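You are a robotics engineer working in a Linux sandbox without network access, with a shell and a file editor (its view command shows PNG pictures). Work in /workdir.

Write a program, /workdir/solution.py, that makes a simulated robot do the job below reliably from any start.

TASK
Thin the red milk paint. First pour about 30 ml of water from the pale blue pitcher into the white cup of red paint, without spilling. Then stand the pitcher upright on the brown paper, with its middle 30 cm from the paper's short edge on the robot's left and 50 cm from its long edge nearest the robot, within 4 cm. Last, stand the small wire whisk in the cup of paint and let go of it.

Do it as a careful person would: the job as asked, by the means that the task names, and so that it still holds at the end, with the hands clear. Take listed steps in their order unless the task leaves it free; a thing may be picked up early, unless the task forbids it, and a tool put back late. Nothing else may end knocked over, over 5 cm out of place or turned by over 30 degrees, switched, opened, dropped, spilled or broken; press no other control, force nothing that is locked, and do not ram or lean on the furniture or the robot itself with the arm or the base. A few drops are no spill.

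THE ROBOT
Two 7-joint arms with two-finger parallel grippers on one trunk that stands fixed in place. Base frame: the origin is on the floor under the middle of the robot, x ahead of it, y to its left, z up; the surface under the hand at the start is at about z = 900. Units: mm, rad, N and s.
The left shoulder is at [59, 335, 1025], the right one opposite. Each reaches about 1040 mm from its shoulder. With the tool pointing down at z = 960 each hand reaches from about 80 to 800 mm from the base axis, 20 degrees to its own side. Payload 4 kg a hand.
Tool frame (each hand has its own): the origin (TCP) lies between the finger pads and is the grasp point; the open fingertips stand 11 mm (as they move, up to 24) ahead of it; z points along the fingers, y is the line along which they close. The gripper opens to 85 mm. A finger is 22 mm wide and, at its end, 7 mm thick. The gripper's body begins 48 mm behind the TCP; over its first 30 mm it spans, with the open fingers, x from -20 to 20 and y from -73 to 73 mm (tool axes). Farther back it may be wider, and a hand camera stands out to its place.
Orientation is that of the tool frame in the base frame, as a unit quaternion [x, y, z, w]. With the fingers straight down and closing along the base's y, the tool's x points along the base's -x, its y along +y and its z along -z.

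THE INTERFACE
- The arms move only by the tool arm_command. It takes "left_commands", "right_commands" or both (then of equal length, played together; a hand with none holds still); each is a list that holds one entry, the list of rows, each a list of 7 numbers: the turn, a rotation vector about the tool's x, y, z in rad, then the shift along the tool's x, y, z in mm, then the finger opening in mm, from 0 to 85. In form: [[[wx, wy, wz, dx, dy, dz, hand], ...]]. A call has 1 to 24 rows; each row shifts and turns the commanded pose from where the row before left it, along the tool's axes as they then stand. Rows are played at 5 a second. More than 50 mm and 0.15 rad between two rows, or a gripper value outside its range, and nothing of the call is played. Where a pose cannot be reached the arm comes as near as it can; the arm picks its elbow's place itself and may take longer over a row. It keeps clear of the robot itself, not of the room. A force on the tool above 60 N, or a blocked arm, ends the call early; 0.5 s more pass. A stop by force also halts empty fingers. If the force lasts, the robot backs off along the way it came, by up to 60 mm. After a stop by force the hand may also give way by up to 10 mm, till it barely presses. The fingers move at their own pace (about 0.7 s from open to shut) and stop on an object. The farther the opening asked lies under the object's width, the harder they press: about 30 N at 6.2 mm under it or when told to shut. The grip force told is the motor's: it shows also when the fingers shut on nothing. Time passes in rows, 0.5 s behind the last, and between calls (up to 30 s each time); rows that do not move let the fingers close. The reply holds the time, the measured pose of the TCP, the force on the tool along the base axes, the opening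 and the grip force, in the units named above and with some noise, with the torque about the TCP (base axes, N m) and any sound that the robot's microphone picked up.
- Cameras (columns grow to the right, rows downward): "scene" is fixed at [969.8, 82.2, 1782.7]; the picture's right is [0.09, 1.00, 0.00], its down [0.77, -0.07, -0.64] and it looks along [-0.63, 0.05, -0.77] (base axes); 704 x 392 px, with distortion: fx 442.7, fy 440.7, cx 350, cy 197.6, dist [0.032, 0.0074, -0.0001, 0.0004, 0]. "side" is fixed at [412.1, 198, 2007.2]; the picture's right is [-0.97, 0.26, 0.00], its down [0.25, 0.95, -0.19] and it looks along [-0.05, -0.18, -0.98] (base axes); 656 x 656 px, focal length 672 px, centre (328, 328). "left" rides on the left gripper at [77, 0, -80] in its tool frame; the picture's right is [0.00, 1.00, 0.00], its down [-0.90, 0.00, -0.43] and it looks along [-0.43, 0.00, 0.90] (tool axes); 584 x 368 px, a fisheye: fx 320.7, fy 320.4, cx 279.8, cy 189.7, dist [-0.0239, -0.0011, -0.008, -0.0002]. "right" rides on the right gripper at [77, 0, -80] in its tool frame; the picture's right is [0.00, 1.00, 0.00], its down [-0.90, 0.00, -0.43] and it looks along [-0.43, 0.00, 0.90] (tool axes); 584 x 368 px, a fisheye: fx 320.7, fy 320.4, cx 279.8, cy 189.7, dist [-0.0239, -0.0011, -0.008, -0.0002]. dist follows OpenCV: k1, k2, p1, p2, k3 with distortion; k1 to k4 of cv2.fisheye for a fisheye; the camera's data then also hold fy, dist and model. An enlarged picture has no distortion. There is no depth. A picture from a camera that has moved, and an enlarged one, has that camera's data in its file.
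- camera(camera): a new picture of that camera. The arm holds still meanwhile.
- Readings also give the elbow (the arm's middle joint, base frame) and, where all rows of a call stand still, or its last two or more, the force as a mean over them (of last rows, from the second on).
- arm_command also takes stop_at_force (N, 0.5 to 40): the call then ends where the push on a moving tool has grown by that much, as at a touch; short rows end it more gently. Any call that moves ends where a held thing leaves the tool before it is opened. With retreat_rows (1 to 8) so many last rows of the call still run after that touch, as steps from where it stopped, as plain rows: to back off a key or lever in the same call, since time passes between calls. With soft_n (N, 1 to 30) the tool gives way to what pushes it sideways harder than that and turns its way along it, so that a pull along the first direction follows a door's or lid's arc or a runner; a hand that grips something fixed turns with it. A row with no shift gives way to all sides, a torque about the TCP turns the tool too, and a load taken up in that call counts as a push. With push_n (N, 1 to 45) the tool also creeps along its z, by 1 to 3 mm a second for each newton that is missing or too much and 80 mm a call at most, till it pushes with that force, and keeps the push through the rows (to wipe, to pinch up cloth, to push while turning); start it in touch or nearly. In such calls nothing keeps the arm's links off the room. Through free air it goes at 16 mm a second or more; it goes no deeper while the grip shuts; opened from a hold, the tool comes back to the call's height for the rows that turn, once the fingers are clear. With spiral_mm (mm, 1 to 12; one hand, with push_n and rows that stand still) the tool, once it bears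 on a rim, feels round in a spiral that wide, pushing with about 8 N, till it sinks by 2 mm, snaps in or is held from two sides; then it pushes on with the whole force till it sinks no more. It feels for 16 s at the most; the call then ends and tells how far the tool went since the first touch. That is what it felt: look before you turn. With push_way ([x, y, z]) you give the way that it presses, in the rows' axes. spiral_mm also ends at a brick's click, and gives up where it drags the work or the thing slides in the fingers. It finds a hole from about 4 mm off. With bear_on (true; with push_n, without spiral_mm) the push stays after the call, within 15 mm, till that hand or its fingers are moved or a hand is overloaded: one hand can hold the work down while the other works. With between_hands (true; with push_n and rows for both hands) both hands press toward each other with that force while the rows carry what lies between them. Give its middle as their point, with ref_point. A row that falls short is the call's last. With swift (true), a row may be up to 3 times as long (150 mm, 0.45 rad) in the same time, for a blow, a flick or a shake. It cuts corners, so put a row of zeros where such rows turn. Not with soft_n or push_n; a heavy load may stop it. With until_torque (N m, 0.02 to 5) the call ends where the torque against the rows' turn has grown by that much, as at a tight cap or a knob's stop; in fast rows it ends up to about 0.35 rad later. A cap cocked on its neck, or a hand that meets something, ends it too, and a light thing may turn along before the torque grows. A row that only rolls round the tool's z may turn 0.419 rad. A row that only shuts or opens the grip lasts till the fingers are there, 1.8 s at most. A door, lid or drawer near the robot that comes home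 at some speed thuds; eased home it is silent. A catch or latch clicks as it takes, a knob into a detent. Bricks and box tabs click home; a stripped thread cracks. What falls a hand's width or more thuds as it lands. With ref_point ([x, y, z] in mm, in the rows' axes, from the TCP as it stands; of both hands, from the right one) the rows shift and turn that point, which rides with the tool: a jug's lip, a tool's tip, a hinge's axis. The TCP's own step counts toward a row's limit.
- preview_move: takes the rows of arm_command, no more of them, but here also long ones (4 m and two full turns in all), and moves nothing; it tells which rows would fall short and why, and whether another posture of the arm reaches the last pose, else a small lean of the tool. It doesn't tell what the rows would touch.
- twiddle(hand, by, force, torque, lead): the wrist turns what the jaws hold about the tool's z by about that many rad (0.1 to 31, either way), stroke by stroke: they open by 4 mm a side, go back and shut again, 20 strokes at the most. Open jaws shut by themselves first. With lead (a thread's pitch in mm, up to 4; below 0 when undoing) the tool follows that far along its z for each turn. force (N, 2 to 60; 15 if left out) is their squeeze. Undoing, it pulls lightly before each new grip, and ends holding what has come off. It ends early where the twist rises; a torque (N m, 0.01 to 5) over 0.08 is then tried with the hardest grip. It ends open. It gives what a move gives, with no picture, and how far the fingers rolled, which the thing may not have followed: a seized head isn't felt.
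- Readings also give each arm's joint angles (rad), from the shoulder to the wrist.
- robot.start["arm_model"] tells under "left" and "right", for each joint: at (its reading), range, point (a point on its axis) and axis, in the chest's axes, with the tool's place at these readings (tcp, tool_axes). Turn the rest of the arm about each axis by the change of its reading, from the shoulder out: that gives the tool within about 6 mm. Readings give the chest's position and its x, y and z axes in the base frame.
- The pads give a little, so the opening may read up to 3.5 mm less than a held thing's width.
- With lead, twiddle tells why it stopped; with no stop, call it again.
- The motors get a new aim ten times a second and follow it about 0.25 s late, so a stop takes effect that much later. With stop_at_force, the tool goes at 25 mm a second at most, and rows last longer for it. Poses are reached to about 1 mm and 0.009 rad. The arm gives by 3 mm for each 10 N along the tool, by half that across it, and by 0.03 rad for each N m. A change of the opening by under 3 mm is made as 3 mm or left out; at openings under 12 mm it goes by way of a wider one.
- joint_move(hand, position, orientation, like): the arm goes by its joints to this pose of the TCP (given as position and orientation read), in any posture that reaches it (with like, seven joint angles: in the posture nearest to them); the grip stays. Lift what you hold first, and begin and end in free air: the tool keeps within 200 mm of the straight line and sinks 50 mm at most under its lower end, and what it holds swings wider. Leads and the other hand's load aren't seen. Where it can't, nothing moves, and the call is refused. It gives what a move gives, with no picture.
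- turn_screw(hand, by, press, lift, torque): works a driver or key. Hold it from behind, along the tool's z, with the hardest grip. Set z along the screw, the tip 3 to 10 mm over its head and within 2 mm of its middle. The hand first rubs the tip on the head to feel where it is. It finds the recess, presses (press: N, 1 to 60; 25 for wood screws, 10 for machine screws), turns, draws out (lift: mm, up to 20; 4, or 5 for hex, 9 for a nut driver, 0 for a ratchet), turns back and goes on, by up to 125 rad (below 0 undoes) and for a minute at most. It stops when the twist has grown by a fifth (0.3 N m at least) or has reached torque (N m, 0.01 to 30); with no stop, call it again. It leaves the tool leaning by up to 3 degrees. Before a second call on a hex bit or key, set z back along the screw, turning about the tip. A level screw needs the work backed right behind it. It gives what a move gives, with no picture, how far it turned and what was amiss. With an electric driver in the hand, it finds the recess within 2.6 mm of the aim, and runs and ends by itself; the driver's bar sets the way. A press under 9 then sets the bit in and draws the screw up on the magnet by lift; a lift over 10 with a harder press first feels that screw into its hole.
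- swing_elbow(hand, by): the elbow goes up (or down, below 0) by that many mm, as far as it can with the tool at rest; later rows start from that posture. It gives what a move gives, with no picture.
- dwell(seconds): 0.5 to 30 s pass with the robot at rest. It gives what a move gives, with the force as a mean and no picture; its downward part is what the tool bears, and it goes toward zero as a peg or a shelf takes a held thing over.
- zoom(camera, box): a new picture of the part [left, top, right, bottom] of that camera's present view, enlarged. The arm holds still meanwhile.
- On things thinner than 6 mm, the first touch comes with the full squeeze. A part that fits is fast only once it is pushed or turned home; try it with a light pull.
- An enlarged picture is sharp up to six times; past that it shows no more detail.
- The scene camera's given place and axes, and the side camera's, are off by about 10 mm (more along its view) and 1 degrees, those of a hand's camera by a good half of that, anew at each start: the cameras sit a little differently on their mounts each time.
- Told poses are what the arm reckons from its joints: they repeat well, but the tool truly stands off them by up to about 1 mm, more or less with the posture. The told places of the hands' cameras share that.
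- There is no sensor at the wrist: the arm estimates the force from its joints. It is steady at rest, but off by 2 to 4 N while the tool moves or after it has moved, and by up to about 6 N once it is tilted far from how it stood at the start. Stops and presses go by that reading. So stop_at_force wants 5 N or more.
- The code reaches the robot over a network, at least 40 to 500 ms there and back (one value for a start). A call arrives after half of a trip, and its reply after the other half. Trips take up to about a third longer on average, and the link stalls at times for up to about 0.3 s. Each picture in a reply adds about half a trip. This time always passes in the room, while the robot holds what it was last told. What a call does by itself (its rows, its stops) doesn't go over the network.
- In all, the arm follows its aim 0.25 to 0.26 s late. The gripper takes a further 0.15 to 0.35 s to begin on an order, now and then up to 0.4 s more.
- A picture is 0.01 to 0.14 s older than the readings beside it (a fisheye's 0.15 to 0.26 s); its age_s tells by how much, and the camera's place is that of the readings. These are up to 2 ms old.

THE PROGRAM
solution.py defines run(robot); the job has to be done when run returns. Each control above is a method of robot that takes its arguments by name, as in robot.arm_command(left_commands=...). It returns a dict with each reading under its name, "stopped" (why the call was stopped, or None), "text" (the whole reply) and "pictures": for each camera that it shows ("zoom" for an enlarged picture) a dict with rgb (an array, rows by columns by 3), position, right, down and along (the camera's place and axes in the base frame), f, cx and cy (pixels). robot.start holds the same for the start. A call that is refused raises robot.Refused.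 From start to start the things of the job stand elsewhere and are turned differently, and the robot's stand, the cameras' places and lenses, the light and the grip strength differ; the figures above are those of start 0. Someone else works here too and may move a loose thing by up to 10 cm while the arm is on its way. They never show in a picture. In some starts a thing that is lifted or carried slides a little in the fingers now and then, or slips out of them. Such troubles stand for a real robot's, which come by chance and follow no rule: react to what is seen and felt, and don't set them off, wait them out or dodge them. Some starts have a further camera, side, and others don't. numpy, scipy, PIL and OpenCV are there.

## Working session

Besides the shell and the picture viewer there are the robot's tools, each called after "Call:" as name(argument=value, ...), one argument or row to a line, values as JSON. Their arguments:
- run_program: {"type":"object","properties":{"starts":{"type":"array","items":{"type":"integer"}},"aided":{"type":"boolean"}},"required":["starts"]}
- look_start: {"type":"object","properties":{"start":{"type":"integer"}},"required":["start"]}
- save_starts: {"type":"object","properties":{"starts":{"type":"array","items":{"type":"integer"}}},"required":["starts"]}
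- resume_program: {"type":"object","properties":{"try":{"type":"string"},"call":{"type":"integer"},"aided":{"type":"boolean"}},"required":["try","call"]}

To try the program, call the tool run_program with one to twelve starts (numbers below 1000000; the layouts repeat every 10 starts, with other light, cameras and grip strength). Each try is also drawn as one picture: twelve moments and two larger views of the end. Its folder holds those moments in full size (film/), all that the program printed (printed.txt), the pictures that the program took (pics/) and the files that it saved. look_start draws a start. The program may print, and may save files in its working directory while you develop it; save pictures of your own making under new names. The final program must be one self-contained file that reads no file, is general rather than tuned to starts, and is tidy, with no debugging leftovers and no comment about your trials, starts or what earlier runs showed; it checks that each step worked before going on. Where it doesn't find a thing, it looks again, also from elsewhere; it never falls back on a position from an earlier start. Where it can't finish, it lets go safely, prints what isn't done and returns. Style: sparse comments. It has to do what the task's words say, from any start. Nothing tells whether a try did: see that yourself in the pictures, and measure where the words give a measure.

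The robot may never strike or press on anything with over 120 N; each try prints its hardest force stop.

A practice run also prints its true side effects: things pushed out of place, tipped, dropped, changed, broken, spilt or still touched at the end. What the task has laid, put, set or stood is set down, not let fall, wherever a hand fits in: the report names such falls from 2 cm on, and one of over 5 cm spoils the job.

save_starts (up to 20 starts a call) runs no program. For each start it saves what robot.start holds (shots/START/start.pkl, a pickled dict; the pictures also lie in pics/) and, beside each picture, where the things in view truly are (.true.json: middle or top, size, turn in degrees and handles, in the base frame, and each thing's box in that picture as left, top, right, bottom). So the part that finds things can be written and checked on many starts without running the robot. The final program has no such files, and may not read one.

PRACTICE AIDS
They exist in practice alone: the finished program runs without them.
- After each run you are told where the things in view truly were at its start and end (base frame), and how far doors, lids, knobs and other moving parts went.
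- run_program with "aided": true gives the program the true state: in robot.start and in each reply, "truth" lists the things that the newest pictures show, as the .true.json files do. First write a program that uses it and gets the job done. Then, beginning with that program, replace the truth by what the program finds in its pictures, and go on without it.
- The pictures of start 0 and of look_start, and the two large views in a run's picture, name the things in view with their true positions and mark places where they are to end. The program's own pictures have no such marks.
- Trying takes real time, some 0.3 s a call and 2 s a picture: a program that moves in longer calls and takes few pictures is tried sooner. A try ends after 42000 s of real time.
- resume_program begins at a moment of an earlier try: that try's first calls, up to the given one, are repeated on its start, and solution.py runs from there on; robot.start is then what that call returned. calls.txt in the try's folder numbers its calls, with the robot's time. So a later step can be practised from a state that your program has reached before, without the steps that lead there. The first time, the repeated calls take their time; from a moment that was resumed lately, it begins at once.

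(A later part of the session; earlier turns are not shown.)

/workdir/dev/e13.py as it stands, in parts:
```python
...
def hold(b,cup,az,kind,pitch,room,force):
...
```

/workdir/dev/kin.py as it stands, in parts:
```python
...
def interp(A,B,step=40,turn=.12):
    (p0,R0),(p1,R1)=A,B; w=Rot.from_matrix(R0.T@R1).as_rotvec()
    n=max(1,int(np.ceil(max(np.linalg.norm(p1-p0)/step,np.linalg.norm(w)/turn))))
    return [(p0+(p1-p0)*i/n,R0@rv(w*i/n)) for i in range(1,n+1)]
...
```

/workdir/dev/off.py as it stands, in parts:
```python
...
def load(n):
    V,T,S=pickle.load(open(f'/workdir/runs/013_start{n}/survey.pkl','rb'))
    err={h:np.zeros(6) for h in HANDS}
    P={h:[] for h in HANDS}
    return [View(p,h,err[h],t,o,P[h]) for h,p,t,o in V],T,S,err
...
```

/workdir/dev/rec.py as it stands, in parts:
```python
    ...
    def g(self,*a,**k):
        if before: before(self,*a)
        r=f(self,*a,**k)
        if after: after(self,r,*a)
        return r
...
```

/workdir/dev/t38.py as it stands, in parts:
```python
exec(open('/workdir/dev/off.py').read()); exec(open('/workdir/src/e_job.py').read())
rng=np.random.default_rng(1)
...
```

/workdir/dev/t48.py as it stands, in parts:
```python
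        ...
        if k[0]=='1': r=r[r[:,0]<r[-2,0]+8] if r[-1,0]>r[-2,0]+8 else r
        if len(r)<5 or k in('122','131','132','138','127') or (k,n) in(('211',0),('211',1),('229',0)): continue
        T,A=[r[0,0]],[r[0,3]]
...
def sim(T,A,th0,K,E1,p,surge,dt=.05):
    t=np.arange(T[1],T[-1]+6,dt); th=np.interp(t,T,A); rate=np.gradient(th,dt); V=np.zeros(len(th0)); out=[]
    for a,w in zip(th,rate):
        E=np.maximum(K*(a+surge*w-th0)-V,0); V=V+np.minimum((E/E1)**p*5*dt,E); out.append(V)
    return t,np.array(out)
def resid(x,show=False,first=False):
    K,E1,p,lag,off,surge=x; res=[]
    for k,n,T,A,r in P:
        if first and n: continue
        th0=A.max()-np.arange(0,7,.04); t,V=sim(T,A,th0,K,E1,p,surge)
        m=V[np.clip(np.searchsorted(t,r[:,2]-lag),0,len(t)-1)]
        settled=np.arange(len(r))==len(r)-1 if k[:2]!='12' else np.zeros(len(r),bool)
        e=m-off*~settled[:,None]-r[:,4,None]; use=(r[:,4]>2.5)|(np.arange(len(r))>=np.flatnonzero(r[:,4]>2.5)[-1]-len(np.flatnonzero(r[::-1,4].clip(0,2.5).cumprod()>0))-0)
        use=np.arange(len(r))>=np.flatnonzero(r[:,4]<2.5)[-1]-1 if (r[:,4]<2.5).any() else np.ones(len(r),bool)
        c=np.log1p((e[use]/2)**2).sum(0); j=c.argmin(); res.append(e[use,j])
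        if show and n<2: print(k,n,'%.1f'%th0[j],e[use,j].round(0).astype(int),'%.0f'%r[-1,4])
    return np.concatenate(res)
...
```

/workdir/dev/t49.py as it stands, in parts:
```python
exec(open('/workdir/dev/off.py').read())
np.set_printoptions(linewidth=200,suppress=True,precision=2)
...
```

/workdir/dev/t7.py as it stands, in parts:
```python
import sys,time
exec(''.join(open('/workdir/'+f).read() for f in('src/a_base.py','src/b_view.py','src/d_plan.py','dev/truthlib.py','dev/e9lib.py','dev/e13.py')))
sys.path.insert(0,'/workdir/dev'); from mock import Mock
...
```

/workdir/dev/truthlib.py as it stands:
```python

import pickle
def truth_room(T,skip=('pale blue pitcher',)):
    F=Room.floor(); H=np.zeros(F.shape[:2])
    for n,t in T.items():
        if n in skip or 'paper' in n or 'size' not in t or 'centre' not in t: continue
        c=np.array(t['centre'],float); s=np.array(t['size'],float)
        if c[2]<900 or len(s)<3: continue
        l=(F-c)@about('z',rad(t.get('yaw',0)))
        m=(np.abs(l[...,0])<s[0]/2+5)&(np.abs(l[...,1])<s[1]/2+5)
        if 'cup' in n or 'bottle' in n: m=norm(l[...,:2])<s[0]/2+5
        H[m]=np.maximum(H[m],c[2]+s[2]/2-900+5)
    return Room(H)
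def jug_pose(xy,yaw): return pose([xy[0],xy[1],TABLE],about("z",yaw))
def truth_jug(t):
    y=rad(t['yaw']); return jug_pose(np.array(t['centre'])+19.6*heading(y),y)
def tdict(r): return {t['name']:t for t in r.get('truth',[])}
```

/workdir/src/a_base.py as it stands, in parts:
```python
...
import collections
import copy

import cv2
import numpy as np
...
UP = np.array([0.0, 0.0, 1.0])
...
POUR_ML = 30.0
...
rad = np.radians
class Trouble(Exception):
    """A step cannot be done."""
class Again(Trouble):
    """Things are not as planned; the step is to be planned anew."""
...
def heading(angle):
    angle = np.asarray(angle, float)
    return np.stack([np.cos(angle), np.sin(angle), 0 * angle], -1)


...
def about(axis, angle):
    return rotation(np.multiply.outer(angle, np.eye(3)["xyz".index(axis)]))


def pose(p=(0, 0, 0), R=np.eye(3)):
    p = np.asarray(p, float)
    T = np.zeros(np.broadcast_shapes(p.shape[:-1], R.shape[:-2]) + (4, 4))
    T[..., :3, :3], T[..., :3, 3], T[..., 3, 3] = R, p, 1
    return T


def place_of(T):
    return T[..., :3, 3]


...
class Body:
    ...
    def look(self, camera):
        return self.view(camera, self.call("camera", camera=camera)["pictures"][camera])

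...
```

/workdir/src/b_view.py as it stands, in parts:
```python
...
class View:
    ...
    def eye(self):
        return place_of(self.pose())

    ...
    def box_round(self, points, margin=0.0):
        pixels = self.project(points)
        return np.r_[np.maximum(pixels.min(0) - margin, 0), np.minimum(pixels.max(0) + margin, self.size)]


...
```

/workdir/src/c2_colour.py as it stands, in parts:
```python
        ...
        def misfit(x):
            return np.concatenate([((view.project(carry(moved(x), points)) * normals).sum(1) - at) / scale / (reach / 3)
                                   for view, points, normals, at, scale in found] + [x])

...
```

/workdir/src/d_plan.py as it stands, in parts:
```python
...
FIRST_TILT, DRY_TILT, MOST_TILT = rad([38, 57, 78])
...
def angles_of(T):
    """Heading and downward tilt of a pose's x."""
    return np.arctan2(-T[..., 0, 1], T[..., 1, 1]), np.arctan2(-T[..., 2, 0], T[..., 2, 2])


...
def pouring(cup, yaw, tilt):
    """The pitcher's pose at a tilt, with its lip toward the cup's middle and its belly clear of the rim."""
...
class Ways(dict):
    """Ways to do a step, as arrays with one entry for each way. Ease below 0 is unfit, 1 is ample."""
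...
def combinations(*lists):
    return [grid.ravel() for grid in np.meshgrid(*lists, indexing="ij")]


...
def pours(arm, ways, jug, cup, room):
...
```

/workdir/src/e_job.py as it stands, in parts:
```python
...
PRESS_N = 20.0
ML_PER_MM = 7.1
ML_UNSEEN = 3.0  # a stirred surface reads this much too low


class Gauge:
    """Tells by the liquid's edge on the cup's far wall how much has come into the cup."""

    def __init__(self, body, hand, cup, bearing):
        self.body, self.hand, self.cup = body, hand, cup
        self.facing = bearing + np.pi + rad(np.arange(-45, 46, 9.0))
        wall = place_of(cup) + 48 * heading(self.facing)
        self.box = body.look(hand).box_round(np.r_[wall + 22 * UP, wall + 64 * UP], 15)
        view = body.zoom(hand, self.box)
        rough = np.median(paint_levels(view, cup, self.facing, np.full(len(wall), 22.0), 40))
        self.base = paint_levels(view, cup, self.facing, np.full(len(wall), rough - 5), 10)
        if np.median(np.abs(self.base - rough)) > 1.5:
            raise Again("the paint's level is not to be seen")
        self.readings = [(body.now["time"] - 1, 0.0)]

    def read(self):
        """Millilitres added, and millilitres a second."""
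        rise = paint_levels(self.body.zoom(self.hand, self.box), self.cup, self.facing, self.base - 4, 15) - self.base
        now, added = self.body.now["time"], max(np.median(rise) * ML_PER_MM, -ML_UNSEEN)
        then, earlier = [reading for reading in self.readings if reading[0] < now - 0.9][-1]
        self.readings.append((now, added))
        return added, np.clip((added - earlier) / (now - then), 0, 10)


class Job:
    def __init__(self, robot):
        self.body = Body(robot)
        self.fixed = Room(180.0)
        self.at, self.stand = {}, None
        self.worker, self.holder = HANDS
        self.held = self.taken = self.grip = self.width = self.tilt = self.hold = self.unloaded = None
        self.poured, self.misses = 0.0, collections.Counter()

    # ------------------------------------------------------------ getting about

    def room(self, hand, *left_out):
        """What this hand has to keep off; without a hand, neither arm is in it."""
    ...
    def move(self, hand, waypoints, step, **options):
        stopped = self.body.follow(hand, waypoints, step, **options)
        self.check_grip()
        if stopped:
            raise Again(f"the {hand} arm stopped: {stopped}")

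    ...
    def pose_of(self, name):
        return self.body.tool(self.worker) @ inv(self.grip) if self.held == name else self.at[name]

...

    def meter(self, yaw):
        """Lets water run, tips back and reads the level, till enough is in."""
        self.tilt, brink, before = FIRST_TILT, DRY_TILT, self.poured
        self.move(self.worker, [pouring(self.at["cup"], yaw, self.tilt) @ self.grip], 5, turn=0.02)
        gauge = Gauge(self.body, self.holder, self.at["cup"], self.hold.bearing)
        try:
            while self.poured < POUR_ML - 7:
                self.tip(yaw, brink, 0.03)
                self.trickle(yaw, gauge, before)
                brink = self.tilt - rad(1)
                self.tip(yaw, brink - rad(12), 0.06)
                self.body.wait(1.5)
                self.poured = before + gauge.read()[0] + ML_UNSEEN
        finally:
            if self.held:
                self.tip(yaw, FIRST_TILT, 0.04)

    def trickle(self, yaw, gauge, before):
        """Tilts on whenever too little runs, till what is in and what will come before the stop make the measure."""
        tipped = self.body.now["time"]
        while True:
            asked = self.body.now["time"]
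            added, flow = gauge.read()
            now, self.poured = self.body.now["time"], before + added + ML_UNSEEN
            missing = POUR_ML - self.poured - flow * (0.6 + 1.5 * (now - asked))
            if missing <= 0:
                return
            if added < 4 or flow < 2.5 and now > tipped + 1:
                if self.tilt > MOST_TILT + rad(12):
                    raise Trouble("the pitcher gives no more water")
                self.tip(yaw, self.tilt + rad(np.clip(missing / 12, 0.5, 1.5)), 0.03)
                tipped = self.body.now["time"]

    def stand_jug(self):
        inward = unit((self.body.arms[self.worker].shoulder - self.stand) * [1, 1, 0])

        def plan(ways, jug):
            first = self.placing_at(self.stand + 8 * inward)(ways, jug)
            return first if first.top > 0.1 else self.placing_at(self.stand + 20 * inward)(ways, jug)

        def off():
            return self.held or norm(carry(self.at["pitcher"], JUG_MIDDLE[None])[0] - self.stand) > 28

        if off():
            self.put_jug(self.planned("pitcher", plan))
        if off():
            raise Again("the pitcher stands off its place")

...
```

```bash
cd /workdir; mkdir -p old/src6; cp src/*.py old/src6/; python3 - <<'E'
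import re
p='src/e_job.py'; s=open(p).read()
a=s.index('ML_PER_MM = 7.1'); b=s.index('class Job:')
s=s[:a]+'''ML_PER_MM = 7.1
ML_UNSEEN = 4.0  # while water runs, the level reads this much too low
ML_PER_RAD = 1100.0  # what the pitcher gives in the end for a tilt past the brink
ML_AHEAD = 14.0  # the tilt is set for this much more than is wanted, to keep the stream brisk
DRAIN_S = 3.5


class Gauge:
    """Tells by the liquid's edge on the cup's far wall how much has come into the cup."""

    def __init__(self, body, hand, cup, bearing):
        self.body, self.hand, self.cup = body, hand, cup
        self.facing = bearing + np.pi + rad(np.arange(-45, 46, 9.0))
        wall = place_of(cup) + 48 * heading(self.facing)
        self.box = body.look(hand).box_round(np.r_[wall + 22 * UP, wall + 64 * UP], 15)
        view = body.zoom(hand, self.box)
        rough = np.median(paint_levels(view, cup, self.facing, np.full(len(wall), 22.0), 40))
        self.base = paint_levels(view, cup, self.facing, np.full(len(wall), rough - 5), 10)
        if np.median(np.abs(self.base - rough)) > 1.5:
            raise Again("the paint's level is not to be seen")

    def read(self):
        levels = paint_levels(self.body.zoom(self.hand, self.box), self.cup, self.facing, self.base - 4, 15)
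        return np.median(levels - self.base) * ML_PER_MM


class Stream:
    """Reckons what has left the pitcher for many guesses at its brink and pace, and weighs them by the gauge."""

    def __init__(self):
        self.brink, self.pace = combinations(rad(np.arange(52, 88, 0.04)), np.linspace(-0.4, 0.4, 5))
        self.misfit = 0.5 * ((self.brink - rad(66)) / rad(6)) ** 2 + 0.5 * (self.pace / 0.2) ** 2
        self.out = np.zeros(len(self.brink))
        self.since = self.tilt = 0.0

    def after(self, seconds):
        due = np.maximum(ML_PER_RAD * (self.tilt - self.brink) - self.out, 0)
        return self.out + due * (1 - np.exp(-seconds * np.exp(self.pace) / DRAIN_S))

    def tilted(self, now, tilt):
        self.out, self.since, self.tilt = self.after(now - self.since), now, tilt

    def weigh(self, seconds, reading):
        wet = self.tilt > self.brink - rad(0.3)
        spread = np.where(wet, 2.5, 1.0)
        self.misfit += np.log(spread) + np.log1p(((self.after(seconds) - wet * ML_UNSEEN - reading) / spread) ** 2)

    def settle(self, amount):
        self.misfit = 0.3 * self.misfit + 0.5 * ((self.out - amount) / 2) ** 2
        self.out[:] = amount

    def likely(self, values, share=0.5):
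        order = np.argsort(values)
        weights = np.cumsum(np.exp(self.misfit.min() - self.misfit[order]))
        return values[order[np.searchsorted(weights, share * weights[-1])]]


'''+s[b:]
a=s.index('    def meter(self, yaw):'); b=s.index('    def stand_jug(self):')
s=s[:a]+'''    def meter(self, yaw):
        """Lets water run, tips back and reads the level at rest, till enough is in."""
        self.tilt, before, start = FIRST_TILT, self.poured, DRY_TILT
        self.move(self.worker, [pouring(self.at["cup"], yaw, self.tilt) @ self.grip], 5, turn=0.02)
        gauge, stream = Gauge(self.body, self.holder, self.at["cup"], self.hold.bearing), Stream()
        try:
            while self.poured < POUR_ML - 5.5:
                self.tip(yaw, start, 0.03)
                self.trickle(yaw, gauge, stream, POUR_ML - before)
                self.tip(yaw, self.tilt - rad(10), 0.06)
                self.body.wait(2.5)
                stream.settle(np.median([gauge.read() for _ in range(3)]))
                self.poured = before + stream.likely(stream.out)
                start = stream.likely(stream.brink + stream.out / ML_PER_RAD)
        except Again:
            self.poured = max(self.poured, before + stream.likely(stream.after(1)))
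            raise
        finally:
            if self.held:
                self.tip(yaw, FIRST_TILT, 0.04)

    def trickle(self, yaw, gauge, stream, wanted):
        """Tilts on and reads the gauge by turns, and returns when it is time to tip back."""
        beat = 1.0
        while self.tilt < MOST_TILT + rad(10):
            now = self.body.now["time"]
            stream.tilted(now, angles_of(self.pose_of("pitcher"))[1])
            stream.weigh(beat / 2, gauge.read())
            for delay in np.arange(0, 0.8 * beat, 0.1):
                if stream.likely(stream.after(beat + delay)) > wanted - 0.5:
                    time.sleep(delay)
                    return stream.tilted(now + beat + delay, 0.0)
            aim = stream.likely(stream.brink, 0.3) + (wanted + ML_AHEAD) / ML_PER_RAD
            self.tip(yaw, self.tilt + np.clip(aim - stream.tilt, rad(0.03), rad(min(0.9 * beat, 1.4))), 0.03)
            beat = self.body.now["time"] - now
        raise Trouble("the pitcher gives no more water")

'''+s[b:]
open(p,'w').write(s)
p='src/a_base.py'; s=open(p).read(); s=s.replace('import copy\n','import copy\nimport time\n'); open(p,'w').write(s)
E
cat dev/off.py | head -20
cat > dev/t50.py <<'E'
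import sys
exec(open('/workdir/dev/off.py').read()); SRC=open('/workdir/src/e_job.py').read()
for a in sys.argv[1:]:
    x,y=a.split('=>'); assert x in SRC,x; SRC=SRC.replace(x,y)
exec(SRC)
rng=np.random.default_rng(1)
class Sim:
    def __init__(s,rtt,churn):
        s.rtt=rtt; s.now={'time':0.}; s.t=0; s.th=s.cmd=38.; s.ths=rng.uniform(60,71); s.V=0; s.H=[(-9,0)]; s.wake=None; s.early=rng.uniform(-.2,.8); s.rate=0; s.last=0; s.n=0; s.pours=0
        s.K=rng.uniform(16,23); s.p,s.E1=[(1,16),(1.45,26),(2.3,36)][rng.integers(3)]; s.E1*=np.exp(rng.normal()*.12); s.surge=rng.uniform(.1,.3); s.noise=8 if churn else rng.choice([1,1.5,2.5]); s.off=rng.uniform(2.5,5.5)+3*churn; s.jit=0; s.Q=[]; s.maxq=0
    def run(s,T):
        for _ in range(int(T/.02+.5)):
            s.t+=.02; s.cmd+=s.rate*.02; s.Q.append(s.cmd+s.jit); new=s.Q[max(-13,-len(s.Q))]; w=(new-s.th)/.02; s.th=new
            E=max(s.K*(s.th+s.surge*np.clip(w,-20,8)-s.ths)-s.V,0); q=min((E/s.E1)**s.p*5,E/.02,40); s.V+=q*.02; s.H.append((s.t,s.V))
            if q>.3: s.last=s.t
            if s.wake is None and s.th>s.ths-s.early: s.wake=s.t
    def half(s): s.run(s.rtt*.5*(1+rng.exponential(.25))+(.3*rng.random() if rng.random()<.03 else 0))
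    def tip(s,to,speed):
        s.half(); n=max(1,int(np.ceil(abs(rad(to-s.cmd))/speed+1e-9))); s.rate=(to-s.cmd)/(n*.2); s.pours+=to<s.cmd-5; s.run(n*.2); s.jit=rng.normal()*.15; s.rate=0; s.cmd=to; s.run(.5); s.now['time']=s.t; s.meas=s.th+rng.normal()*.05; s.half()
    def wait(s,T): s.half(); s.run(T); s.now['time']=s.t; s.half()
    def zoom(s,*a):
        s.n+=1; s.half(); v=np.interp(s.t-.1,*zip(*s.H))
        if s.wake is None: v+=rng.normal()*.4
        elif s.t-s.last>2.5 and s.last: v+=rng.normal()*(1+s.noise/8)
        else: v+=-s.off-rng.uniform(0,7)*(s.t-s.wake<1.2)+rng.standard_t(4)*s.noise*.8
        s.half(); s.half(); s.run(.06); return v
paint_levels=lambda v,*a:np.full(11,v/ML_PER_MM)
def ginit(g,body,*a): g.body=body; g.hand=g.box=g.cup=g.facing=None; g.base=np.zeros(11)
Gauge.__init__=ginit
def tip(j,yaw,tilt,speed): j.tilt=tilt; j.body.tip(np.degrees(tilt),speed)
Job.tip=tip; Job.move=lambda *a,**k:None; Job.pose_of=lambda j,n:pose(R=about('y',rad(j.body.meas)))
class time:
    sleep=lambda d:J[0].body.run(d)
J=[0]
def case(a):
    global rng
    rtt,churn=a; R=[]; rng=np.random.default_rng(1)
    for k in range(150):
        j=J[0]=Job.__new__(Job); j.body=Sim(rtt,churn); j.poured=0; j.held='pitcher'; j.at={'cup':np.eye(4)}; j.grip=np.eye(4); j.worker=j.holder=0; j.hold=Ways(bearing=0); j.meter(0.); R.append((j.body.V,j.body.last-j.body.wake,j.body.n,j.body.pours-1))
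    R=np.array(R); return '%s %s %s out25-35 %.2f out20-40 %.2f awake %.1f pics %.0f pours %.2f'%(rtt,churn,np.percentile(R[:,0],[0,5,50,95,100]).round(1),(abs(R[:,0]-30)>6).mean(),(abs(R[:,0]-30)>10).mean(),R[:,1].mean(),R[:,2].mean(),R[:,3].mean())
import multiprocessing as mp
with mp.Pool(4) as P: print('\n'.join(P.map(case,[(r,c) for c in (0,1) for r in (.06,.15,.3,.5)])))
E
nproc; time python3 dev/t50.py
```

```text
import pickle,sys,time,glob
for f in sorted(glob.glob('/workdir/src/[a-d]*.py')): exec(compile(open(f).read(),f,'exec'))
def load(n):
    V,T,S=pickle.load(open(f'/workdir/runs/013_start{n}/survey.pkl','rb'))
    err={h:np.zeros(6) for h in HANDS}
    P={h:[] for h in HANDS}
    return [View(p,h,err[h],t,o,P[h]) for h,p,t,o in V],T,S,err
def mont(ims,cols,name='m.png',s=1):
    ims=[np.clip(i,0,255).astype(np.uint8) for i in ims]; ims=[np.dstack([i]*3) if i.ndim==2 else i for i in ims]
    H=max(i.shape[0] for i in ims); W=max(i.shape[1] for i in ims); ims=[np.pad(i,((0,H-i.shape[0]),(0,W-i.shape[1]),(0,0))) for i in ims]
    while len(ims)%cols: ims.append(ims[0]*0)
    im=np.vstack([np.hstack(ims[i:i+cols]) for i in range(0,len(ims),cols)])[...,::-1]
    cv2.imwrite('/workdir/dev/'+name,cv2.resize(im,None,fx=s,fy=s,interpolation=cv2.INTER_AREA))
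def cal(n):
    V,T,S,err=load(n); E=pickle.load(open('/workdir/dev/errs.pkl','rb'))[n]
    for h in HANDS: err[h][:]=E[h]
    return V,T,S
exec(open('/workdir/dev/truthlib.py').read())
def rec(run):
    L=pickle.load(open(glob.glob('/workdir/runs/'+run)[0]+'/log.pkl','rb'))
2
0.06 0 [24.3 26.1 29.2 33.8 37.9] out25-35 0.01 out20-40 0.00 awake 6.4 pics 19 pours 1.03
0.15 0 [24.7 25.9 29.5 33.5 43.3] out25-35 0.02 out20-40 0.01 awake 6.3 pics 16 pours 1.02
0.3 0 [23.3 25.7 30.5 36.6 45.9] out25-35 0.07 out20-40 0.02 awake 7.2 pics 13 pours 1.05
0.5 0 [24.3 27.2 31.4 38.  40. ] out25-35 0.16 out20-40 0.00 awake 8.1 pics 13 pours 1.03
0.06 1 [24.6 27.1 34.1 43.3 52.5] out25-35 0.35 out20-40 0.15 awake 6.7 pics 20 pours 1.05
0.15 1 [22.3 26.  35.5 46.3 56.3] out25-35 0.47 out20-40 0.21 awake 7.4 pics 16 pours 1.09
0.3 1 [24.4 26.2 34.2 50.6 63.9] out25-35 0.42 out20-40 0.25 awake 8.3 pics 14 pours 1.11
0.5 1 [22.8 26.8 36.8 52.6 63.4] out25-35 0.55 out20-40 0.35 awake 8.9 pics 13 pours 1.03
real	0m23.880s
user	0m44.248s
sys	0m0.169s
```

```bash
cd /workdir; cat dev/t47.py | head -30; sed -n 20,40p dev/off.py; cat dev/t45.py | head -20
```

```text
exec(open('/workdir/dev/off.py').read())
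import json
DATA={}
for d in sorted(glob.glob('/workdir/runs/036*')+glob.glob('/workdir/runs/035*')+glob.glob('/workdir/runs/034*')):
    run=d.split('/')[-1]; L=[e for e in rec(run) if e['tag'] in('read','__init__') and e['v'].model is None]
    if len(L)<6: continue
    C=[(float(c[1]),c[3]) for c in (l.split() for l in open(d+'/calls.txt')) if len(c)==4 and c[0].isdigit()]
    Z=[t for t,n in C if n=='zoom']; assert len(Z)==len(L),(run,len(Z),len(L))
    cup=L[0]['at']['cup']; facing=L[0]['bearing']+np.pi+rad(np.arange(-45,46,9.)); rows=[]; total=0; last=0
    for e,t in zip(L,Z):
        tilt=np.degrees(angles_of(e['tools']['left']@inv(L[0]['grip']))[1])
        if e['held']!='pitcher' : break
        if e['tag']=='__init__':
            rough=np.median(paint_levels(e['v'],cup,facing,np.full(11,22.),44)); base=paint_levels(e['v'],cup,facing,np.full(11,rough-5),10); total+=last; r=np.zeros(11)
        else: r=(paint_levels(e['v'],cup,facing,base-4,15)-base)*7.1
        last=np.median(r); rows.append((e['time'],t,t-e['pic']['age_s'],tilt,total+last,np.median(np.abs(r-last)),e['tag']=='__init__'))
    DATA[run[-3:]]=np.array(rows)
pickle.dump(DATA,open('/workdir/dev/pours.pkl','wb'))
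import matplotlib; matplotlib.use('Agg'); import matplotlib.pyplot as plt
    L=pickle.load(open(glob.glob('/workdir/runs/'+run)[0]+'/log.pkl','rb'))
    P={h:[] for h in HANDS}
    for e in L:
        e['v']=View({**e['pic'],'rgb':cv2.imdecode(e['pic']['rgb'],1)},e['camera'],e['err'],e['tools'][e['camera']],e['opening'][e['camera']],P[e['camera']])
    for e in L[:9]: tints(e['v'])
    return L
def label(im,t):
    im=np.ascontiguousarray(np.clip(im,0,255).astype(np.uint8)); cv2.putText(im,t,(4,22),0,.7,(255,255,0),2); return im
def draw(im,v,T,shape,col=(255,0,0)):
    pts,_=outline(v,T,shape)
    for p in v.project(carry(T,pts)).clip(-9,2000): cv2.circle(im,tuple(p.astype(int)),1,col,-1)
    return im
exec(open('/workdir/dev/off.py').read())
ims=[]
for d in sorted(glob.glob('/workdir/runs/'+sys.argv[1]+'*'),key=lambda s:(s[-1],s)):
    run=d.split('/')[-1]; L=[e for e in rec(run) if e['tag'] in('read','__init__') and e['v'].model is None]
    F=[l.split()[-1] for l in open(d+'/out.txt') if 'SAMPLE' in l]
    starts=[i for i,e in enumerate(L) if e['tag']=='__init__']+[len(L)]
    for k in range(6):
        if k+1<len(starts) and starts[k+1]-starts[k]>4:
            e=L[starts[k+1]-3]; im=cv2.resize(e['v'].rgb*1.3,(240,125),interpolation=cv2.INTER_AREA); ims.append(label(im,'%s %sN'%(run[-3:],F[k])))
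        else: ims.append(np.zeros((125,240,3)))
mont(ims,6,s=1)
```

```bash
cd /workdir; python3 - <<'E'
import pickle,numpy as np
D=pickle.load(open('dev/pours.pkl','rb'))
for k,R in D.items():
    s=list(np.flatnonzero(R[:,6]))+[len(R)]; r=R[s[0]:s[1]]
    i=max(0,np.flatnonzero((r[:,5]>.8)|(abs(r[:,4])>1.5))[0]-1) if ((r[:,5]>.8)|(abs(r[:,4])>1.5)).any() else 0
    print(k,' '.join('%.0f:%.0f~%.1f'%(a[3],a[4],a[5]) for a in r[i:][:16]))
E
```

```text
120 67:-1~0.7 69:-5~0.7 69:-2~0.4 71:4~1.8 71:21~0.4 72:26~0.4 72:40~0.4
121 60:1~0.4 62:-7~2.8 62:-3~1.8 64:2~2.1 64:14~2.5 65:26~16.0 65:30~0.7
122 62:0~0.0 65:-10~2.1 64:-0~5.0 66:11~6.0 67:33~2.5 68:43~1.4 68:43~4.3
123 38:0~0.0 58:0~1.1 60:0~0.7 62:0~1.1 64:2~1.4 67:6~1.4 67:20~0.4 67:28~0.7 67:38~0.7
124 60:0~0.7 62:-2~8.2 64:0~0.7 67:0~1.1 69:1~0.7 71:-2~2.1 73:3~2.8 73:20~0.7 73:26~0.7 73:33~0.7
125 62:-1~0.7 65:-2~1.4 67:10~1.4 67:22~1.1 67:27~0.7 67:40~1.1
126 58:1~0.7 60:2~1.1 60:1~1.4 63:2~1.4 64:2~1.1 66:-2~1.1 68:9~2.5 68:20~2.1 69:25~1.8 69:37~0.4
127 62:1~0.4 64:-9~0.7 64:-7~1.1 66:7~13.8 66:15~6.4
128 64:0~0.4 66:2~0.4 69:16~1.4 69:39~0.7
129 66:0~0.7 68:-9~2.5 68:1~0.4 70:-2~0.4 73:10~1.1 73:31~0.4
130 64:-1~0.7 66:-5~1.1 67:-2~0.4 69:2~1.1 71:24~1.4 58:39~0.4
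131 66:-1~0.4 67:-11~0.7 69:1~5.0 71:-1~2.8 72:41~1.4 59:48~0.4
132 67:0~0.4 69:-8~6.0 71:12~4.6 71:-4~3.5 72:22~4.3 59:36~1.1
134 66:0~0.0 67:-4~0.4 69:3~2.1 70:12~1.8 70:17~1.8 70:20~0.7 70:23~1.8 58:33~0.0
135 65:0~0.4 66:-2~0.4 68:-2~0.4 69:2~0.7 71:23~0.4 58:30~0.4
136 38:0~0.0 57:1~1.1 59:1~1.4 60:1~1.4 62:1~1.4 63:1~1.4 65:3~4.3 66:2~3.5 68:3~3.9 69:2~2.8 71:1~2.5 72:9~4.3 72:6~3.9 72:10~10.6 72:2~9.9 74:13~9.9
137 67:0~0.4 69:-2~0.4 71:5~0.7 71:10~1.4 71:12~0.4 71:13~1.1 71:15~0.4 71:17~0.4 71:18~0.4 71:20~0.4 71:22~0.7 58:28~0.4
138 60:0~0.0 62:-10~0.4 63:-12~1.4 64:-4~7.1 66:8~2.1 66:26~1.4 53:38~0.4
139 57:0~0.4 59:0~5.3 60:0~1.8 62:1~1.4 63:1~1.8 65:6~3.2 65:7~2.1 65:-0~10.6 67:9~4.3 67:11~4.6 67:9~4.6 67:11~4.6 67:2~8.9 68:19~8.2 68:25~1.4 55:23~0.4
200 59:1~0.4 60:2~0.4 61:1~0.4 61:2~0.4 63:1~0.0 63:1~0.4 63:1~0.4 64:1~0.4 65:1~0.4 65:1~0.4 66:0~0.4 67:1~0.4 68:0~0.4 69:0~0.4 69:-3~0.7 70:-2~0.4
201 65:0~0.4 66:-9~2.5 67:-3~0.7 69:-2~0.7 70:7~1.4 71:22~0.7 71:34~1.1 61:38~0.4 61:43~0.4
202 57:0~0.4 58:-9~2.5 59:0~0.7 59:0~0.7 60:-0~0.4 60:-1~0.4 61:-0~0.4 62:0~0.4 62:0~0.4 63:-10~2.1 64:-1~0.7 64:-1~0.7 65:-1~0.4 66:-1~0.4 66:-6~0.7 67:-2~0.7
208 59:-1~0.4 60:-6~0.0 61:-4~0.4 62:-1~0.4 63:3~1.1 63:13~0.7 63:24~0.4 54:28~0.4 54:33~0.4
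211 66:0~0.4 67:-12~6.0 68:-12~2.1 69:-11~4.6 70:3~12.4 71:8~12.1 71:40~1.1 61:40~0.7 61:39~0.0
212 64:0~0.0 64:-6~0.7 65:-5~1.1 66:0~1.1 66:2~2.1 67:11~0.7 67:22~1.4 57:23~1.1 57:29~0.7
214 59:-0~0.4 60:-10~2.1 61:-1~0.4 62:-1~0.4 63:-1~0.0 63:-1~0.4 65:-5~0.0 65:-4~0.4 67:2~0.7 68:9~0.7 68:21~2.5 68:25~0.4 58:31~0.7 58:36~0.4
218 38:0~0.0 57:1~1.4 58:0~1.4 59:-0~1.4 59:-0~1.8 60:-1~1.8 61:-1~2.1 61:0~1.8 62:-8~1.8 63:0~1.8 64:-1~1.8 64:-4~3.2 65:-1~2.1 65:0~2.5 66:4~2.5 67:10~1.8
221 64:0~0.4 65:2~0.4 66:-1~0.4 67:4~0.7 68:11~2.1 68:24~1.4 59:34~0.4 58:39~0.4
222 63:0~0.4 64:-3~1.1 65:-1~0.7 66:1~0.4 67:7~0.7 67:17~1.4 67:23~0.4 58:25~0.0 58:30~0.4
228 60:0~0.4 61:-11~1.8 62:-5~0.7 64:-1~0.4 65:11~0.4 65:27~0.7 56:31~1.1 55:36~1.4
229 60:0~0.0 62:-8~3.2 63:-9~1.1 64:8~6.4 65:7~2.8 65:29~7.1 55:36~0.4 55:36~0.0
```

```bash
cd /workdir; cat > dev/t51.py <<'E'
src=open('/workdir/dev/t48.py').read().split('def resid')[0].replace(" or k in('122','131','132','138','127') or (k,n) in(('211',0),('211',1),('229',0))"," or n or k[:2]=='12'"); exec(src)
th0=np.arange(52,80,.05); TH=np.tile(th0,5); PACE=np.repeat(np.linspace(-.4,.4,5),len(th0))
S=[]
for k,n,T,A,r in P:
    t,V=sim(T,A,TH,19,19*3.5/3.5*(5*3.5/19)*np.exp(-PACE),1,.22)
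    run=np.flatnonzero(np.r_[True,np.diff(r[:,3])>-4].cumprod()); fin=r[-1,4]; r=r[run]
    m=V[np.clip(np.searchsorted(t,r[:,2]-.05),0,len(t)-1)]; S.append((k,r,m,V[-1],fin))
def est(p,show=False):
    off,offr,sp,spr,dry,early=p; E=[]
    for k,r,m,F,fin in S:
        wet=r[:,3,None]>TH-early; rough=np.minimum(r[:,5,None],6); spread=np.where(wet,sp,dry)+spr*rough
        mis=np.cumsum(np.log(spread)+np.log1p(((m-wet*(off+offr*rough)-r[:,4,None])/spread)**2),0)+.5*((TH-66)/6)**2+.5*(PACE/.2)**2
        o=np.argsort(F); w=np.cumsum(np.exp(mis.min(1)[:,None]-mis)[:,o],1); e=[F[o[np.searchsorted(x,.5*x[-1])]]-fin for x in w[-3:]]; E.append(e)
        if show: print(k,'%.0f'%fin,np.round(e,1),r[-3:,5])
    return np.array(E)
for p in [(4,0,2.5,0,1,.3),(4,0,2,.5,.7,.3),(3.5,.7,2,.5,.7,.3),(3.5,1.2,2,.5,.7,.3),(3.5,1,1.5,1,.5,.3),(3.5,1,1.5,1,.5,0),(3.5,1,1.5,1,.5,.8),(4,.5,1.5,1,.5,.5),(4,.5,2,1,.5,.5),(4,.5,1.5,2,.3,.5)]:
    E=est(p); print(p,'mean',E.mean(0).round(1),'abs',abs(E).mean(0).round(1),'rms',np.sqrt((E**2).mean(0)).round(1))
est((4,.5,1.5,1,.5,.5),True)
E
python3 dev/t51.py
```

```text
(4, 0, 2.5, 0, 1, 0.3) mean [-7.8 -4.  -0.6] abs [13.   8.3  5.4] rms [18.4 13.2  9.1]
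(4, 0, 2, 0.5, 0.7, 0.3) mean [-9.5 -4.9 -0.5] abs [13.9  9.   4.9] rms [19.6 14.1  7.9]
(3.5, 0.7, 2, 0.5, 0.7, 0.3) mean [-8.3 -3.4  1.7] abs [14.3  8.4  3.9] rms [19.8 13.5  6.6]
(3.5, 1.2, 2, 0.5, 0.7, 0.3) mean [-8.  -2.   3.6] abs [15.3  8.1  4.6] rms [20.8 13.5  7.7]
(3.5, 1, 1.5, 1, 0.5, 0.3) mean [-10.7  -4.5   2.5] abs [15.6  9.8  4.3] rms [20.8 15.2  6.9]
(3.5, 1, 1.5, 1, 0.5, 0) mean [-12.3  -6.1   2.4] abs [16.9 11.2  3.9] rms [22.2 16.9  6.6]
(3.5, 1, 1.5, 1, 0.5, 0.8) mean [-7.  -3.6  2. ] abs [11.8  8.9  4.4] rms [17.2 14.4  7.2]
(4, 0.5, 1.5, 1, 0.5, 0.5) mean [-7.8 -4.1  1.6] abs [12.6  8.9  3.8] rms [17.9 14.3  6.4]
(4, 0.5, 2, 1, 0.5, 0.5) mean [-9.9 -4.3  1.7] abs [14.5  9.2  3.8] rms [19.6 14.4  6.3]
(4, 0.5, 1.5, 2, 0.3, 0.5) mean [-16.9  -9.1   1.2] abs [19.2 13.   4.3] rms [23.5 19.2  6.6]
130 39 [-7.  -9.8 -1.5] [0.36 1.06 1.42]
131 48 [-20.5 -47.4  -0.3] [4.97 2.84 1.42]
132 36 [-12.7 -27.4  -6.3] [4.61 3.55 4.26]
134 33 [4.6 3.1 2.4] [1.77 0.71 1.78]
135 30 [-1.6 -2.5  7. ] [0.35 0.71 0.35]
136 23 [18.9 16.9 19.1] [11.36  7.46 12.07]
137 28 [0.8 0.8 0.8] [0.36 0.36 0.71]
138 38 [-37.3 -14.8  -5.8] [7.1  2.13 1.42]
139 23 [18.5 18.6 17.7] [8.88 8.16 1.42]
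200 27 [-1.6 -1.  -1. ] [0.36 1.06 0.71]
201 43 [2.  2.8 1.9] [1.42 0.71 1.06]
202 28 [2.5 2.5 1.4] [0.71 1.42 1.06]
208 33 [-4.3 -1.4 -1.4] [1.06 0.71 0.36]
211 39 [-10.9 -10.2   2. ] [12.42 12.07  1.06]
212 29 [-6.4 -1.3 -0.6] [2.13 0.71 1.42]
214 36 [ 1.3  1.8 -0.5] [0.71 2.49 0.35]
218 33 [-31.1  -0.    0.7] [1.78 2.13 2.13]
221 39 [-38.7  -8.4  -4.7] [0.71 2.13 1.42]
222 30 [2.3 4.2 2.8] [0.71 1.42 0.36]
228 36 [-35.9  -2.7  -1.3] [0.36 0.36 0.71]
229 36 [-6.2 -9.4  0.5] [6.39 2.84 7.1 ]
```

```bash
cd /workdir; cat > dev/t52.py <<'E'
src=open('/workdir/dev/t51.py').read().split('def est')[0]; exec(src)
T2=np.tile(TH,2); P2=np.tile(PACE,2); CH=np.repeat([0,1],len(TH))
def est(p,show=False,q=.5):
    uns,spr,odds,early,thr,g=p; E=[]
    for k,r,m,F,fin in S:
        m=np.tile(m,2); F=np.tile(F,2); kind=(r[:,3,None]>T2-early)*(1+CH); u,s,od=np.array([uns,spr,odds])[:,kind]; s=s+g*np.minimum(r[:,5,None],6)
        mis=np.cumsum(np.log(s)+np.log1p(((m-u-r[:,4,None])/s)**2)-np.log(np.where(r[:,5,None]>thr,od,1-od)),0)+.5*((T2-66)/6)**2+.5*(P2/.2)**2+1.2*CH
        o=np.argsort(F); w=np.cumsum(np.exp(mis.min(1)[:,None]-mis)[:,o],1); e=[F[o[np.searchsorted(x,q*x[-1])]]-fin for x in w[-3:]]; E.append(e)
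        if show: print(k,'%.0f'%fin,np.round(e,1),np.round([F[o[np.searchsorted(x,.85*x[-1])]]-fin for x in w[-3:]],1),r[-3:,5])
    return np.array(E)
for p in [([0,4.5,13],[1,2.5,6],[.05,.1,.6],.5,2.5,0),([0,4.5,13],[1,2.5,6],[.05,.1,.6],.8,2.5,0),([0,4.5,13],[1,2,5],[.05,.1,.6],.5,2.5,0),([0,4.5,16],[1,2,6],[.03,.1,.6],.5,2.5,0),([0,4,13],[.5,1.5,4],[.03,.1,.6],.5,2.5,.5),([0,4,10],[1,2,6],[.03,.1,.6],.5,2.5,0)]:
    E=est(p); print(p,'mean',E.mean(0).round(1),'abs',abs(E).mean(0).round(1),'rms',np.sqrt((E**2).mean(0)).round(1))
est(([0,4.5,13],[1,2,5],[.05,.1,.6],.5,2.5,0),True)
E
python3 dev/t52.py
```

```text
([0, 4.5, 13], [1, 2.5, 6], [0.05, 0.1, 0.6], 0.5, 2.5, 0) mean [-2.6  1.4  4.6] abs [13.1  7.5  5.5] rms [19.  11.5  9.7]
([0, 4.5, 13], [1, 2.5, 6], [0.05, 0.1, 0.6], 0.8, 2.5, 0) mean [-0.7  1.2  4. ] abs [10.7  7.3  5.4] rms [16.6 11.4  9.7]
([0, 4.5, 13], [1, 2, 5], [0.05, 0.1, 0.6], 0.5, 2.5, 0) mean [-1.2  2.2  4.6] abs [11.8  6.6  5.5] rms [17.8 10.3  9.6]
([0, 4.5, 16], [1, 2, 6], [0.03, 0.1, 0.6], 0.5, 2.5, 0) mean [-0.3  3.4  5.6] abs [13.   7.5  6.5] rms [19.4 12.3 11.4]
([0, 4, 13], [0.5, 1.5, 4], [0.03, 0.1, 0.6], 0.5, 2.5, 0.5) mean [-0.8  2.3  4.2] abs [11.3  6.1  5.7] rms [17.4 10.   9.6]
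([0, 4, 10], [1, 2, 6], [0.03, 0.1, 0.6], 0.5, 2.5, 0) mean [-3.8  0.6  3.1] abs [12.1  6.4  4.8] rms [17.9  9.   8.1]
130 39 [-5.  -8.6 -0.3] [ 4.6 -1.5  2.7] [0.36 1.06 1.42]
131 48 [-1.7 -6.3  8.2] [11.8  6.1 18.8] [4.97 2.84 1.42]
132 36 [-3.5 -5.1 -0.6] [5.1 0.6 5.7] [4.61 3.55 4.26]
134 33 [3.8 3.1 2.4] [6.2 4.6 3.8] [1.77 0.71 1.78]
135 30 [-9.9 -9.8  7.2] [12.3  5.1 10.1] [0.35 0.71 0.35]
136 23 [34.8 28.8 28.3] [43.7 36.3 32.7] [11.36  7.46 12.07]
137 28 [1.4 1.4 1.4] [2.8 2.4 2.2] [0.36 0.36 0.71]
138 38 [ 3.6 -2.   4.4] [13.8  5.6 11.5] [7.1  2.13 1.42]
139 23 [31.4 28.5 27.2] [35.5 33.4 31.3] [8.88 8.16 1.42]
200 27 [-1. -1. -1.] [0.6 0.6 0. ] [0.36 1.06 0.71]
201 43 [2.7 2.8 1.9] [6.5 4.5 3.5] [1.42 0.71 1.06]
202 28 [2.8 2.5 1.4] [4.6 4.2 3. ] [0.71 1.42 1.06]
208 33 [-32.3  -2.   -1.4] [1.8 0.8 0.3] [1.06 0.71 0.36]
211 39 [7.2 4.2 7.2] [12.3  9.2 13.1] [12.42 12.07  1.06]
212 29 [-7.4 -1.7 -0.6] [0.3 0.3 1.6] [2.13 0.71 1.42]
214 36 [1.3 2.6 0.5] [4.2 4.2 2.8] [0.71 2.49 0.35]
218 33 [-0.7 -0.7 -0.1] [2.2 0.8 0.7] [1.78 2.13 2.13]
221 39 [-38.7  -7.8  -4.9] [-14.6  -3.9  -2.4] [0.71 2.13 1.42]
222 30 [3.1 4.2 3.5] [7.1 6.3 5. ] [0.71 1.42 0.36]
228 36 [-35.9  -2.   -1. ] [-1.   0.4  0.5] [0.36 0.36 0.71]
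229 36 [19.1 14.1 12.7] [24.3 21.1 17.5] [6.39 2.84 7.1 ]
```

```bash
cd /workdir; python3 - <<'E'
p='src/e_job.py'; s=open(p).read()
def rep(a,b):
    global s
    assert a in s,a; s=s.replace(a,b)
rep('ML_UNSEEN = 4.0  # while water runs, the level reads this much too low\n','')
rep('DRAIN_S = 3.5\n','''DRAIN_S = 3.5
# A still, a stirred and a churning surface: ml that it reads too low, its scatter, and the odds that it looks uneven.
SURFACES = np.array([[0, 1, 0.04], [4, 2, 0.1], [11, 5.5, 0.6]])
''')
rep('''    def read(self):
        levels = paint_levels(self.body.zoom(self.hand, self.box), self.cup, self.facing, self.base - 4, 15)
        return np.median(levels - self.base) * ML_PER_MM
''','''    def read(self):
        """Millilitres added, and whether the surface is uneven."""
        levels = paint_levels(self.body.zoom(self.hand, self.box), self.cup, self.facing, self.base - 4, 15)
        added = (levels - self.base) * ML_PER_MM
        return np.median(added), np.median(np.abs(added - np.median(added))) > 2.5
''')
rep('''        self.brink, self.pace = combinations(rad(np.arange(52, 88, 0.04)), np.linspace(-0.4, 0.4, 5))
        self.misfit = 0.5 * ((self.brink - rad(66)) / rad(6)) ** 2 + 0.5 * (self.pace / 0.2) ** 2
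''','''        self.brink, self.pace, self.churns = combinations(rad(np.arange(52, 88, 0.05)), np.linspace(-0.4, 0.4, 5), [0, 1])
        self.misfit = 0.5 * ((self.brink - rad(66)) / rad(6)) ** 2 + 0.5 * (self.pace / 0.2) ** 2 + 1.2 * self.churns
''')
rep('''    def weigh(self, seconds, reading):
        wet = self.tilt > self.brink - rad(0.3)
        spread = np.where(wet, 2.5, 1.0)
        self.misfit += np.log(spread) + np.log1p(((self.after(seconds) - wet * ML_UNSEEN - reading) / spread) ** 2)
''','''    def weigh(self, seconds, reading, uneven):
        unseen, scatter, odds = SURFACES[(self.tilt > self.brink - rad(0.6)) * (1 + self.churns)].T
        off = (self.after(seconds) - unseen - reading) / scatter
        self.misfit += np.log(scatter * (1 + off ** 2) / (odds if uneven else 1 - odds))
''')
rep('[gauge.read() for _ in range(3)]','[gauge.read()[0] for _ in range(3)]')
rep('stream.weigh(beat / 2, gauge.read())','stream.weigh(beat / 2, *gauge.read())')
open(p,'w').write(s)
p='dev/t50.py'; s=open(p).read()
rep("s.noise=8 if churn else rng.choice([1,1.5,2.5]); s.off=rng.uniform(2.5,5.5)+3*churn;","s.noise=6 if churn else rng.choice([1,1.5,2.5]); s.off=rng.uniform(2.5,5.5)+(churn==1)*rng.uniform(3,11)-(churn==2)*6; s.early+=(churn==2)*rng.uniform(2,6); s.churn=churn; s.dips=rng.random()<.3;")
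rep("if s.wake is None: v+=rng.normal()*.4","s.rough=False\n        if s.wake is None: v+=rng.normal()*.4-10*(s.dips and s.th>s.ths-8 and rng.random()<.2); s.rough=rng.random()<.02")
rep("elif s.t-s.last>2.5 and s.last: v+=rng.normal()*(1+s.noise/8)","elif s.t-s.last>2.5 and s.th<s.ths-5: v+=rng.normal()*(1+s.noise/8)")
rep("else: v+=-s.off-rng.uniform(0,7)*(s.t-s.wake<1.2)+rng.standard_t(4)*s.noise*.8","else: v+=-s.off-rng.uniform(0,7)*(s.t-s.wake<1.2)*(s.churn==0)+rng.standard_t(4)*s.noise*.8*(.4 if s.churn==2 else 1); s.rough=rng.random()<(.65 if s.churn else .08)")
rep("s.run(.06); return v","s.run(.06); return v+s.rough*np.linspace(-10,10,11)")
rep("lambda v,*a:np.full(11,v/ML_PER_MM)","lambda v,*a:v/ML_PER_MM")
rep("if s.wake is None and s.th>s.ths-s.early: s.wake=s.t","if s.wake is None and s.th>s.ths-s.early: s.wake=s.t\n            if w<-3 and s.churn and s.wake and rng.random()<.1: s.churn=0; s.noise=2; s.off=4")
rep("for c in (0,1)","for c in (0,1,2)"); rep("Pool(4)","Pool(2)")
open(p,'w').write(s)
E
python3 dev/t50.py
```

```text
0.06 0 [24.5 26.  29.2 32.3 35.4] out25-35 0.00 out20-40 0.00 awake 6.3 pics 19 pours 1.01
0.15 0 [25.  26.5 29.8 36.2 41.6] out25-35 0.05 out20-40 0.01 awake 6.3 pics 16 pours 1.03
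0.3 0 [24.7 26.4 30.2 36.2 53.2] out25-35 0.05 out20-40 0.01 awake 7.0 pics 14 pours 1.04
0.5 0 [24.8 26.6 31.2 40.3 56.4] out25-35 0.17 out20-40 0.07 awake 8.4 pics 13 pours 1.03
0.06 1 [21.8 26.1 30.3 38.8 44.1] out25-35 0.10 out20-40 0.04 awake 7.5 pics 20 pours 1.12
0.15 1 [23.  26.3 31.4 40.5 45.4] out25-35 0.21 out20-40 0.06 awake 7.4 pics 17 pours 1.11
0.3 1 [24.  25.7 32.  44.5 49. ] out25-35 0.28 out20-40 0.15 awake 8.5 pics 15 pours 1.10
0.5 1 [24.6 26.1 33.3 46.5 65. ] out25-35 0.33 out20-40 0.19 awake 10.6 pics 14 pours 1.15
0.06 2 [25.7 27.2 29.8 74.7 91.7] out25-35 0.15 out20-40 0.15 awake 17.5 pics 24 pours 1.68
0.15 2 [23.5 26.6 30.1 67.5 98.6] out25-35 0.14 out20-40 0.12 awake 17.8 pics 20 pours 1.69
0.3 2 [ 24.5  25.7  30.7  88.  107.8] out25-35 0.19 out20-40 0.19 awake 19.8 pics 17 pours 1.71
0.5 2 [ 23.6  25.8  32.4 106.  162.8] out25-35 0.34 out20-40 0.25 awake 24.9 pics 16 pours 1.75
```

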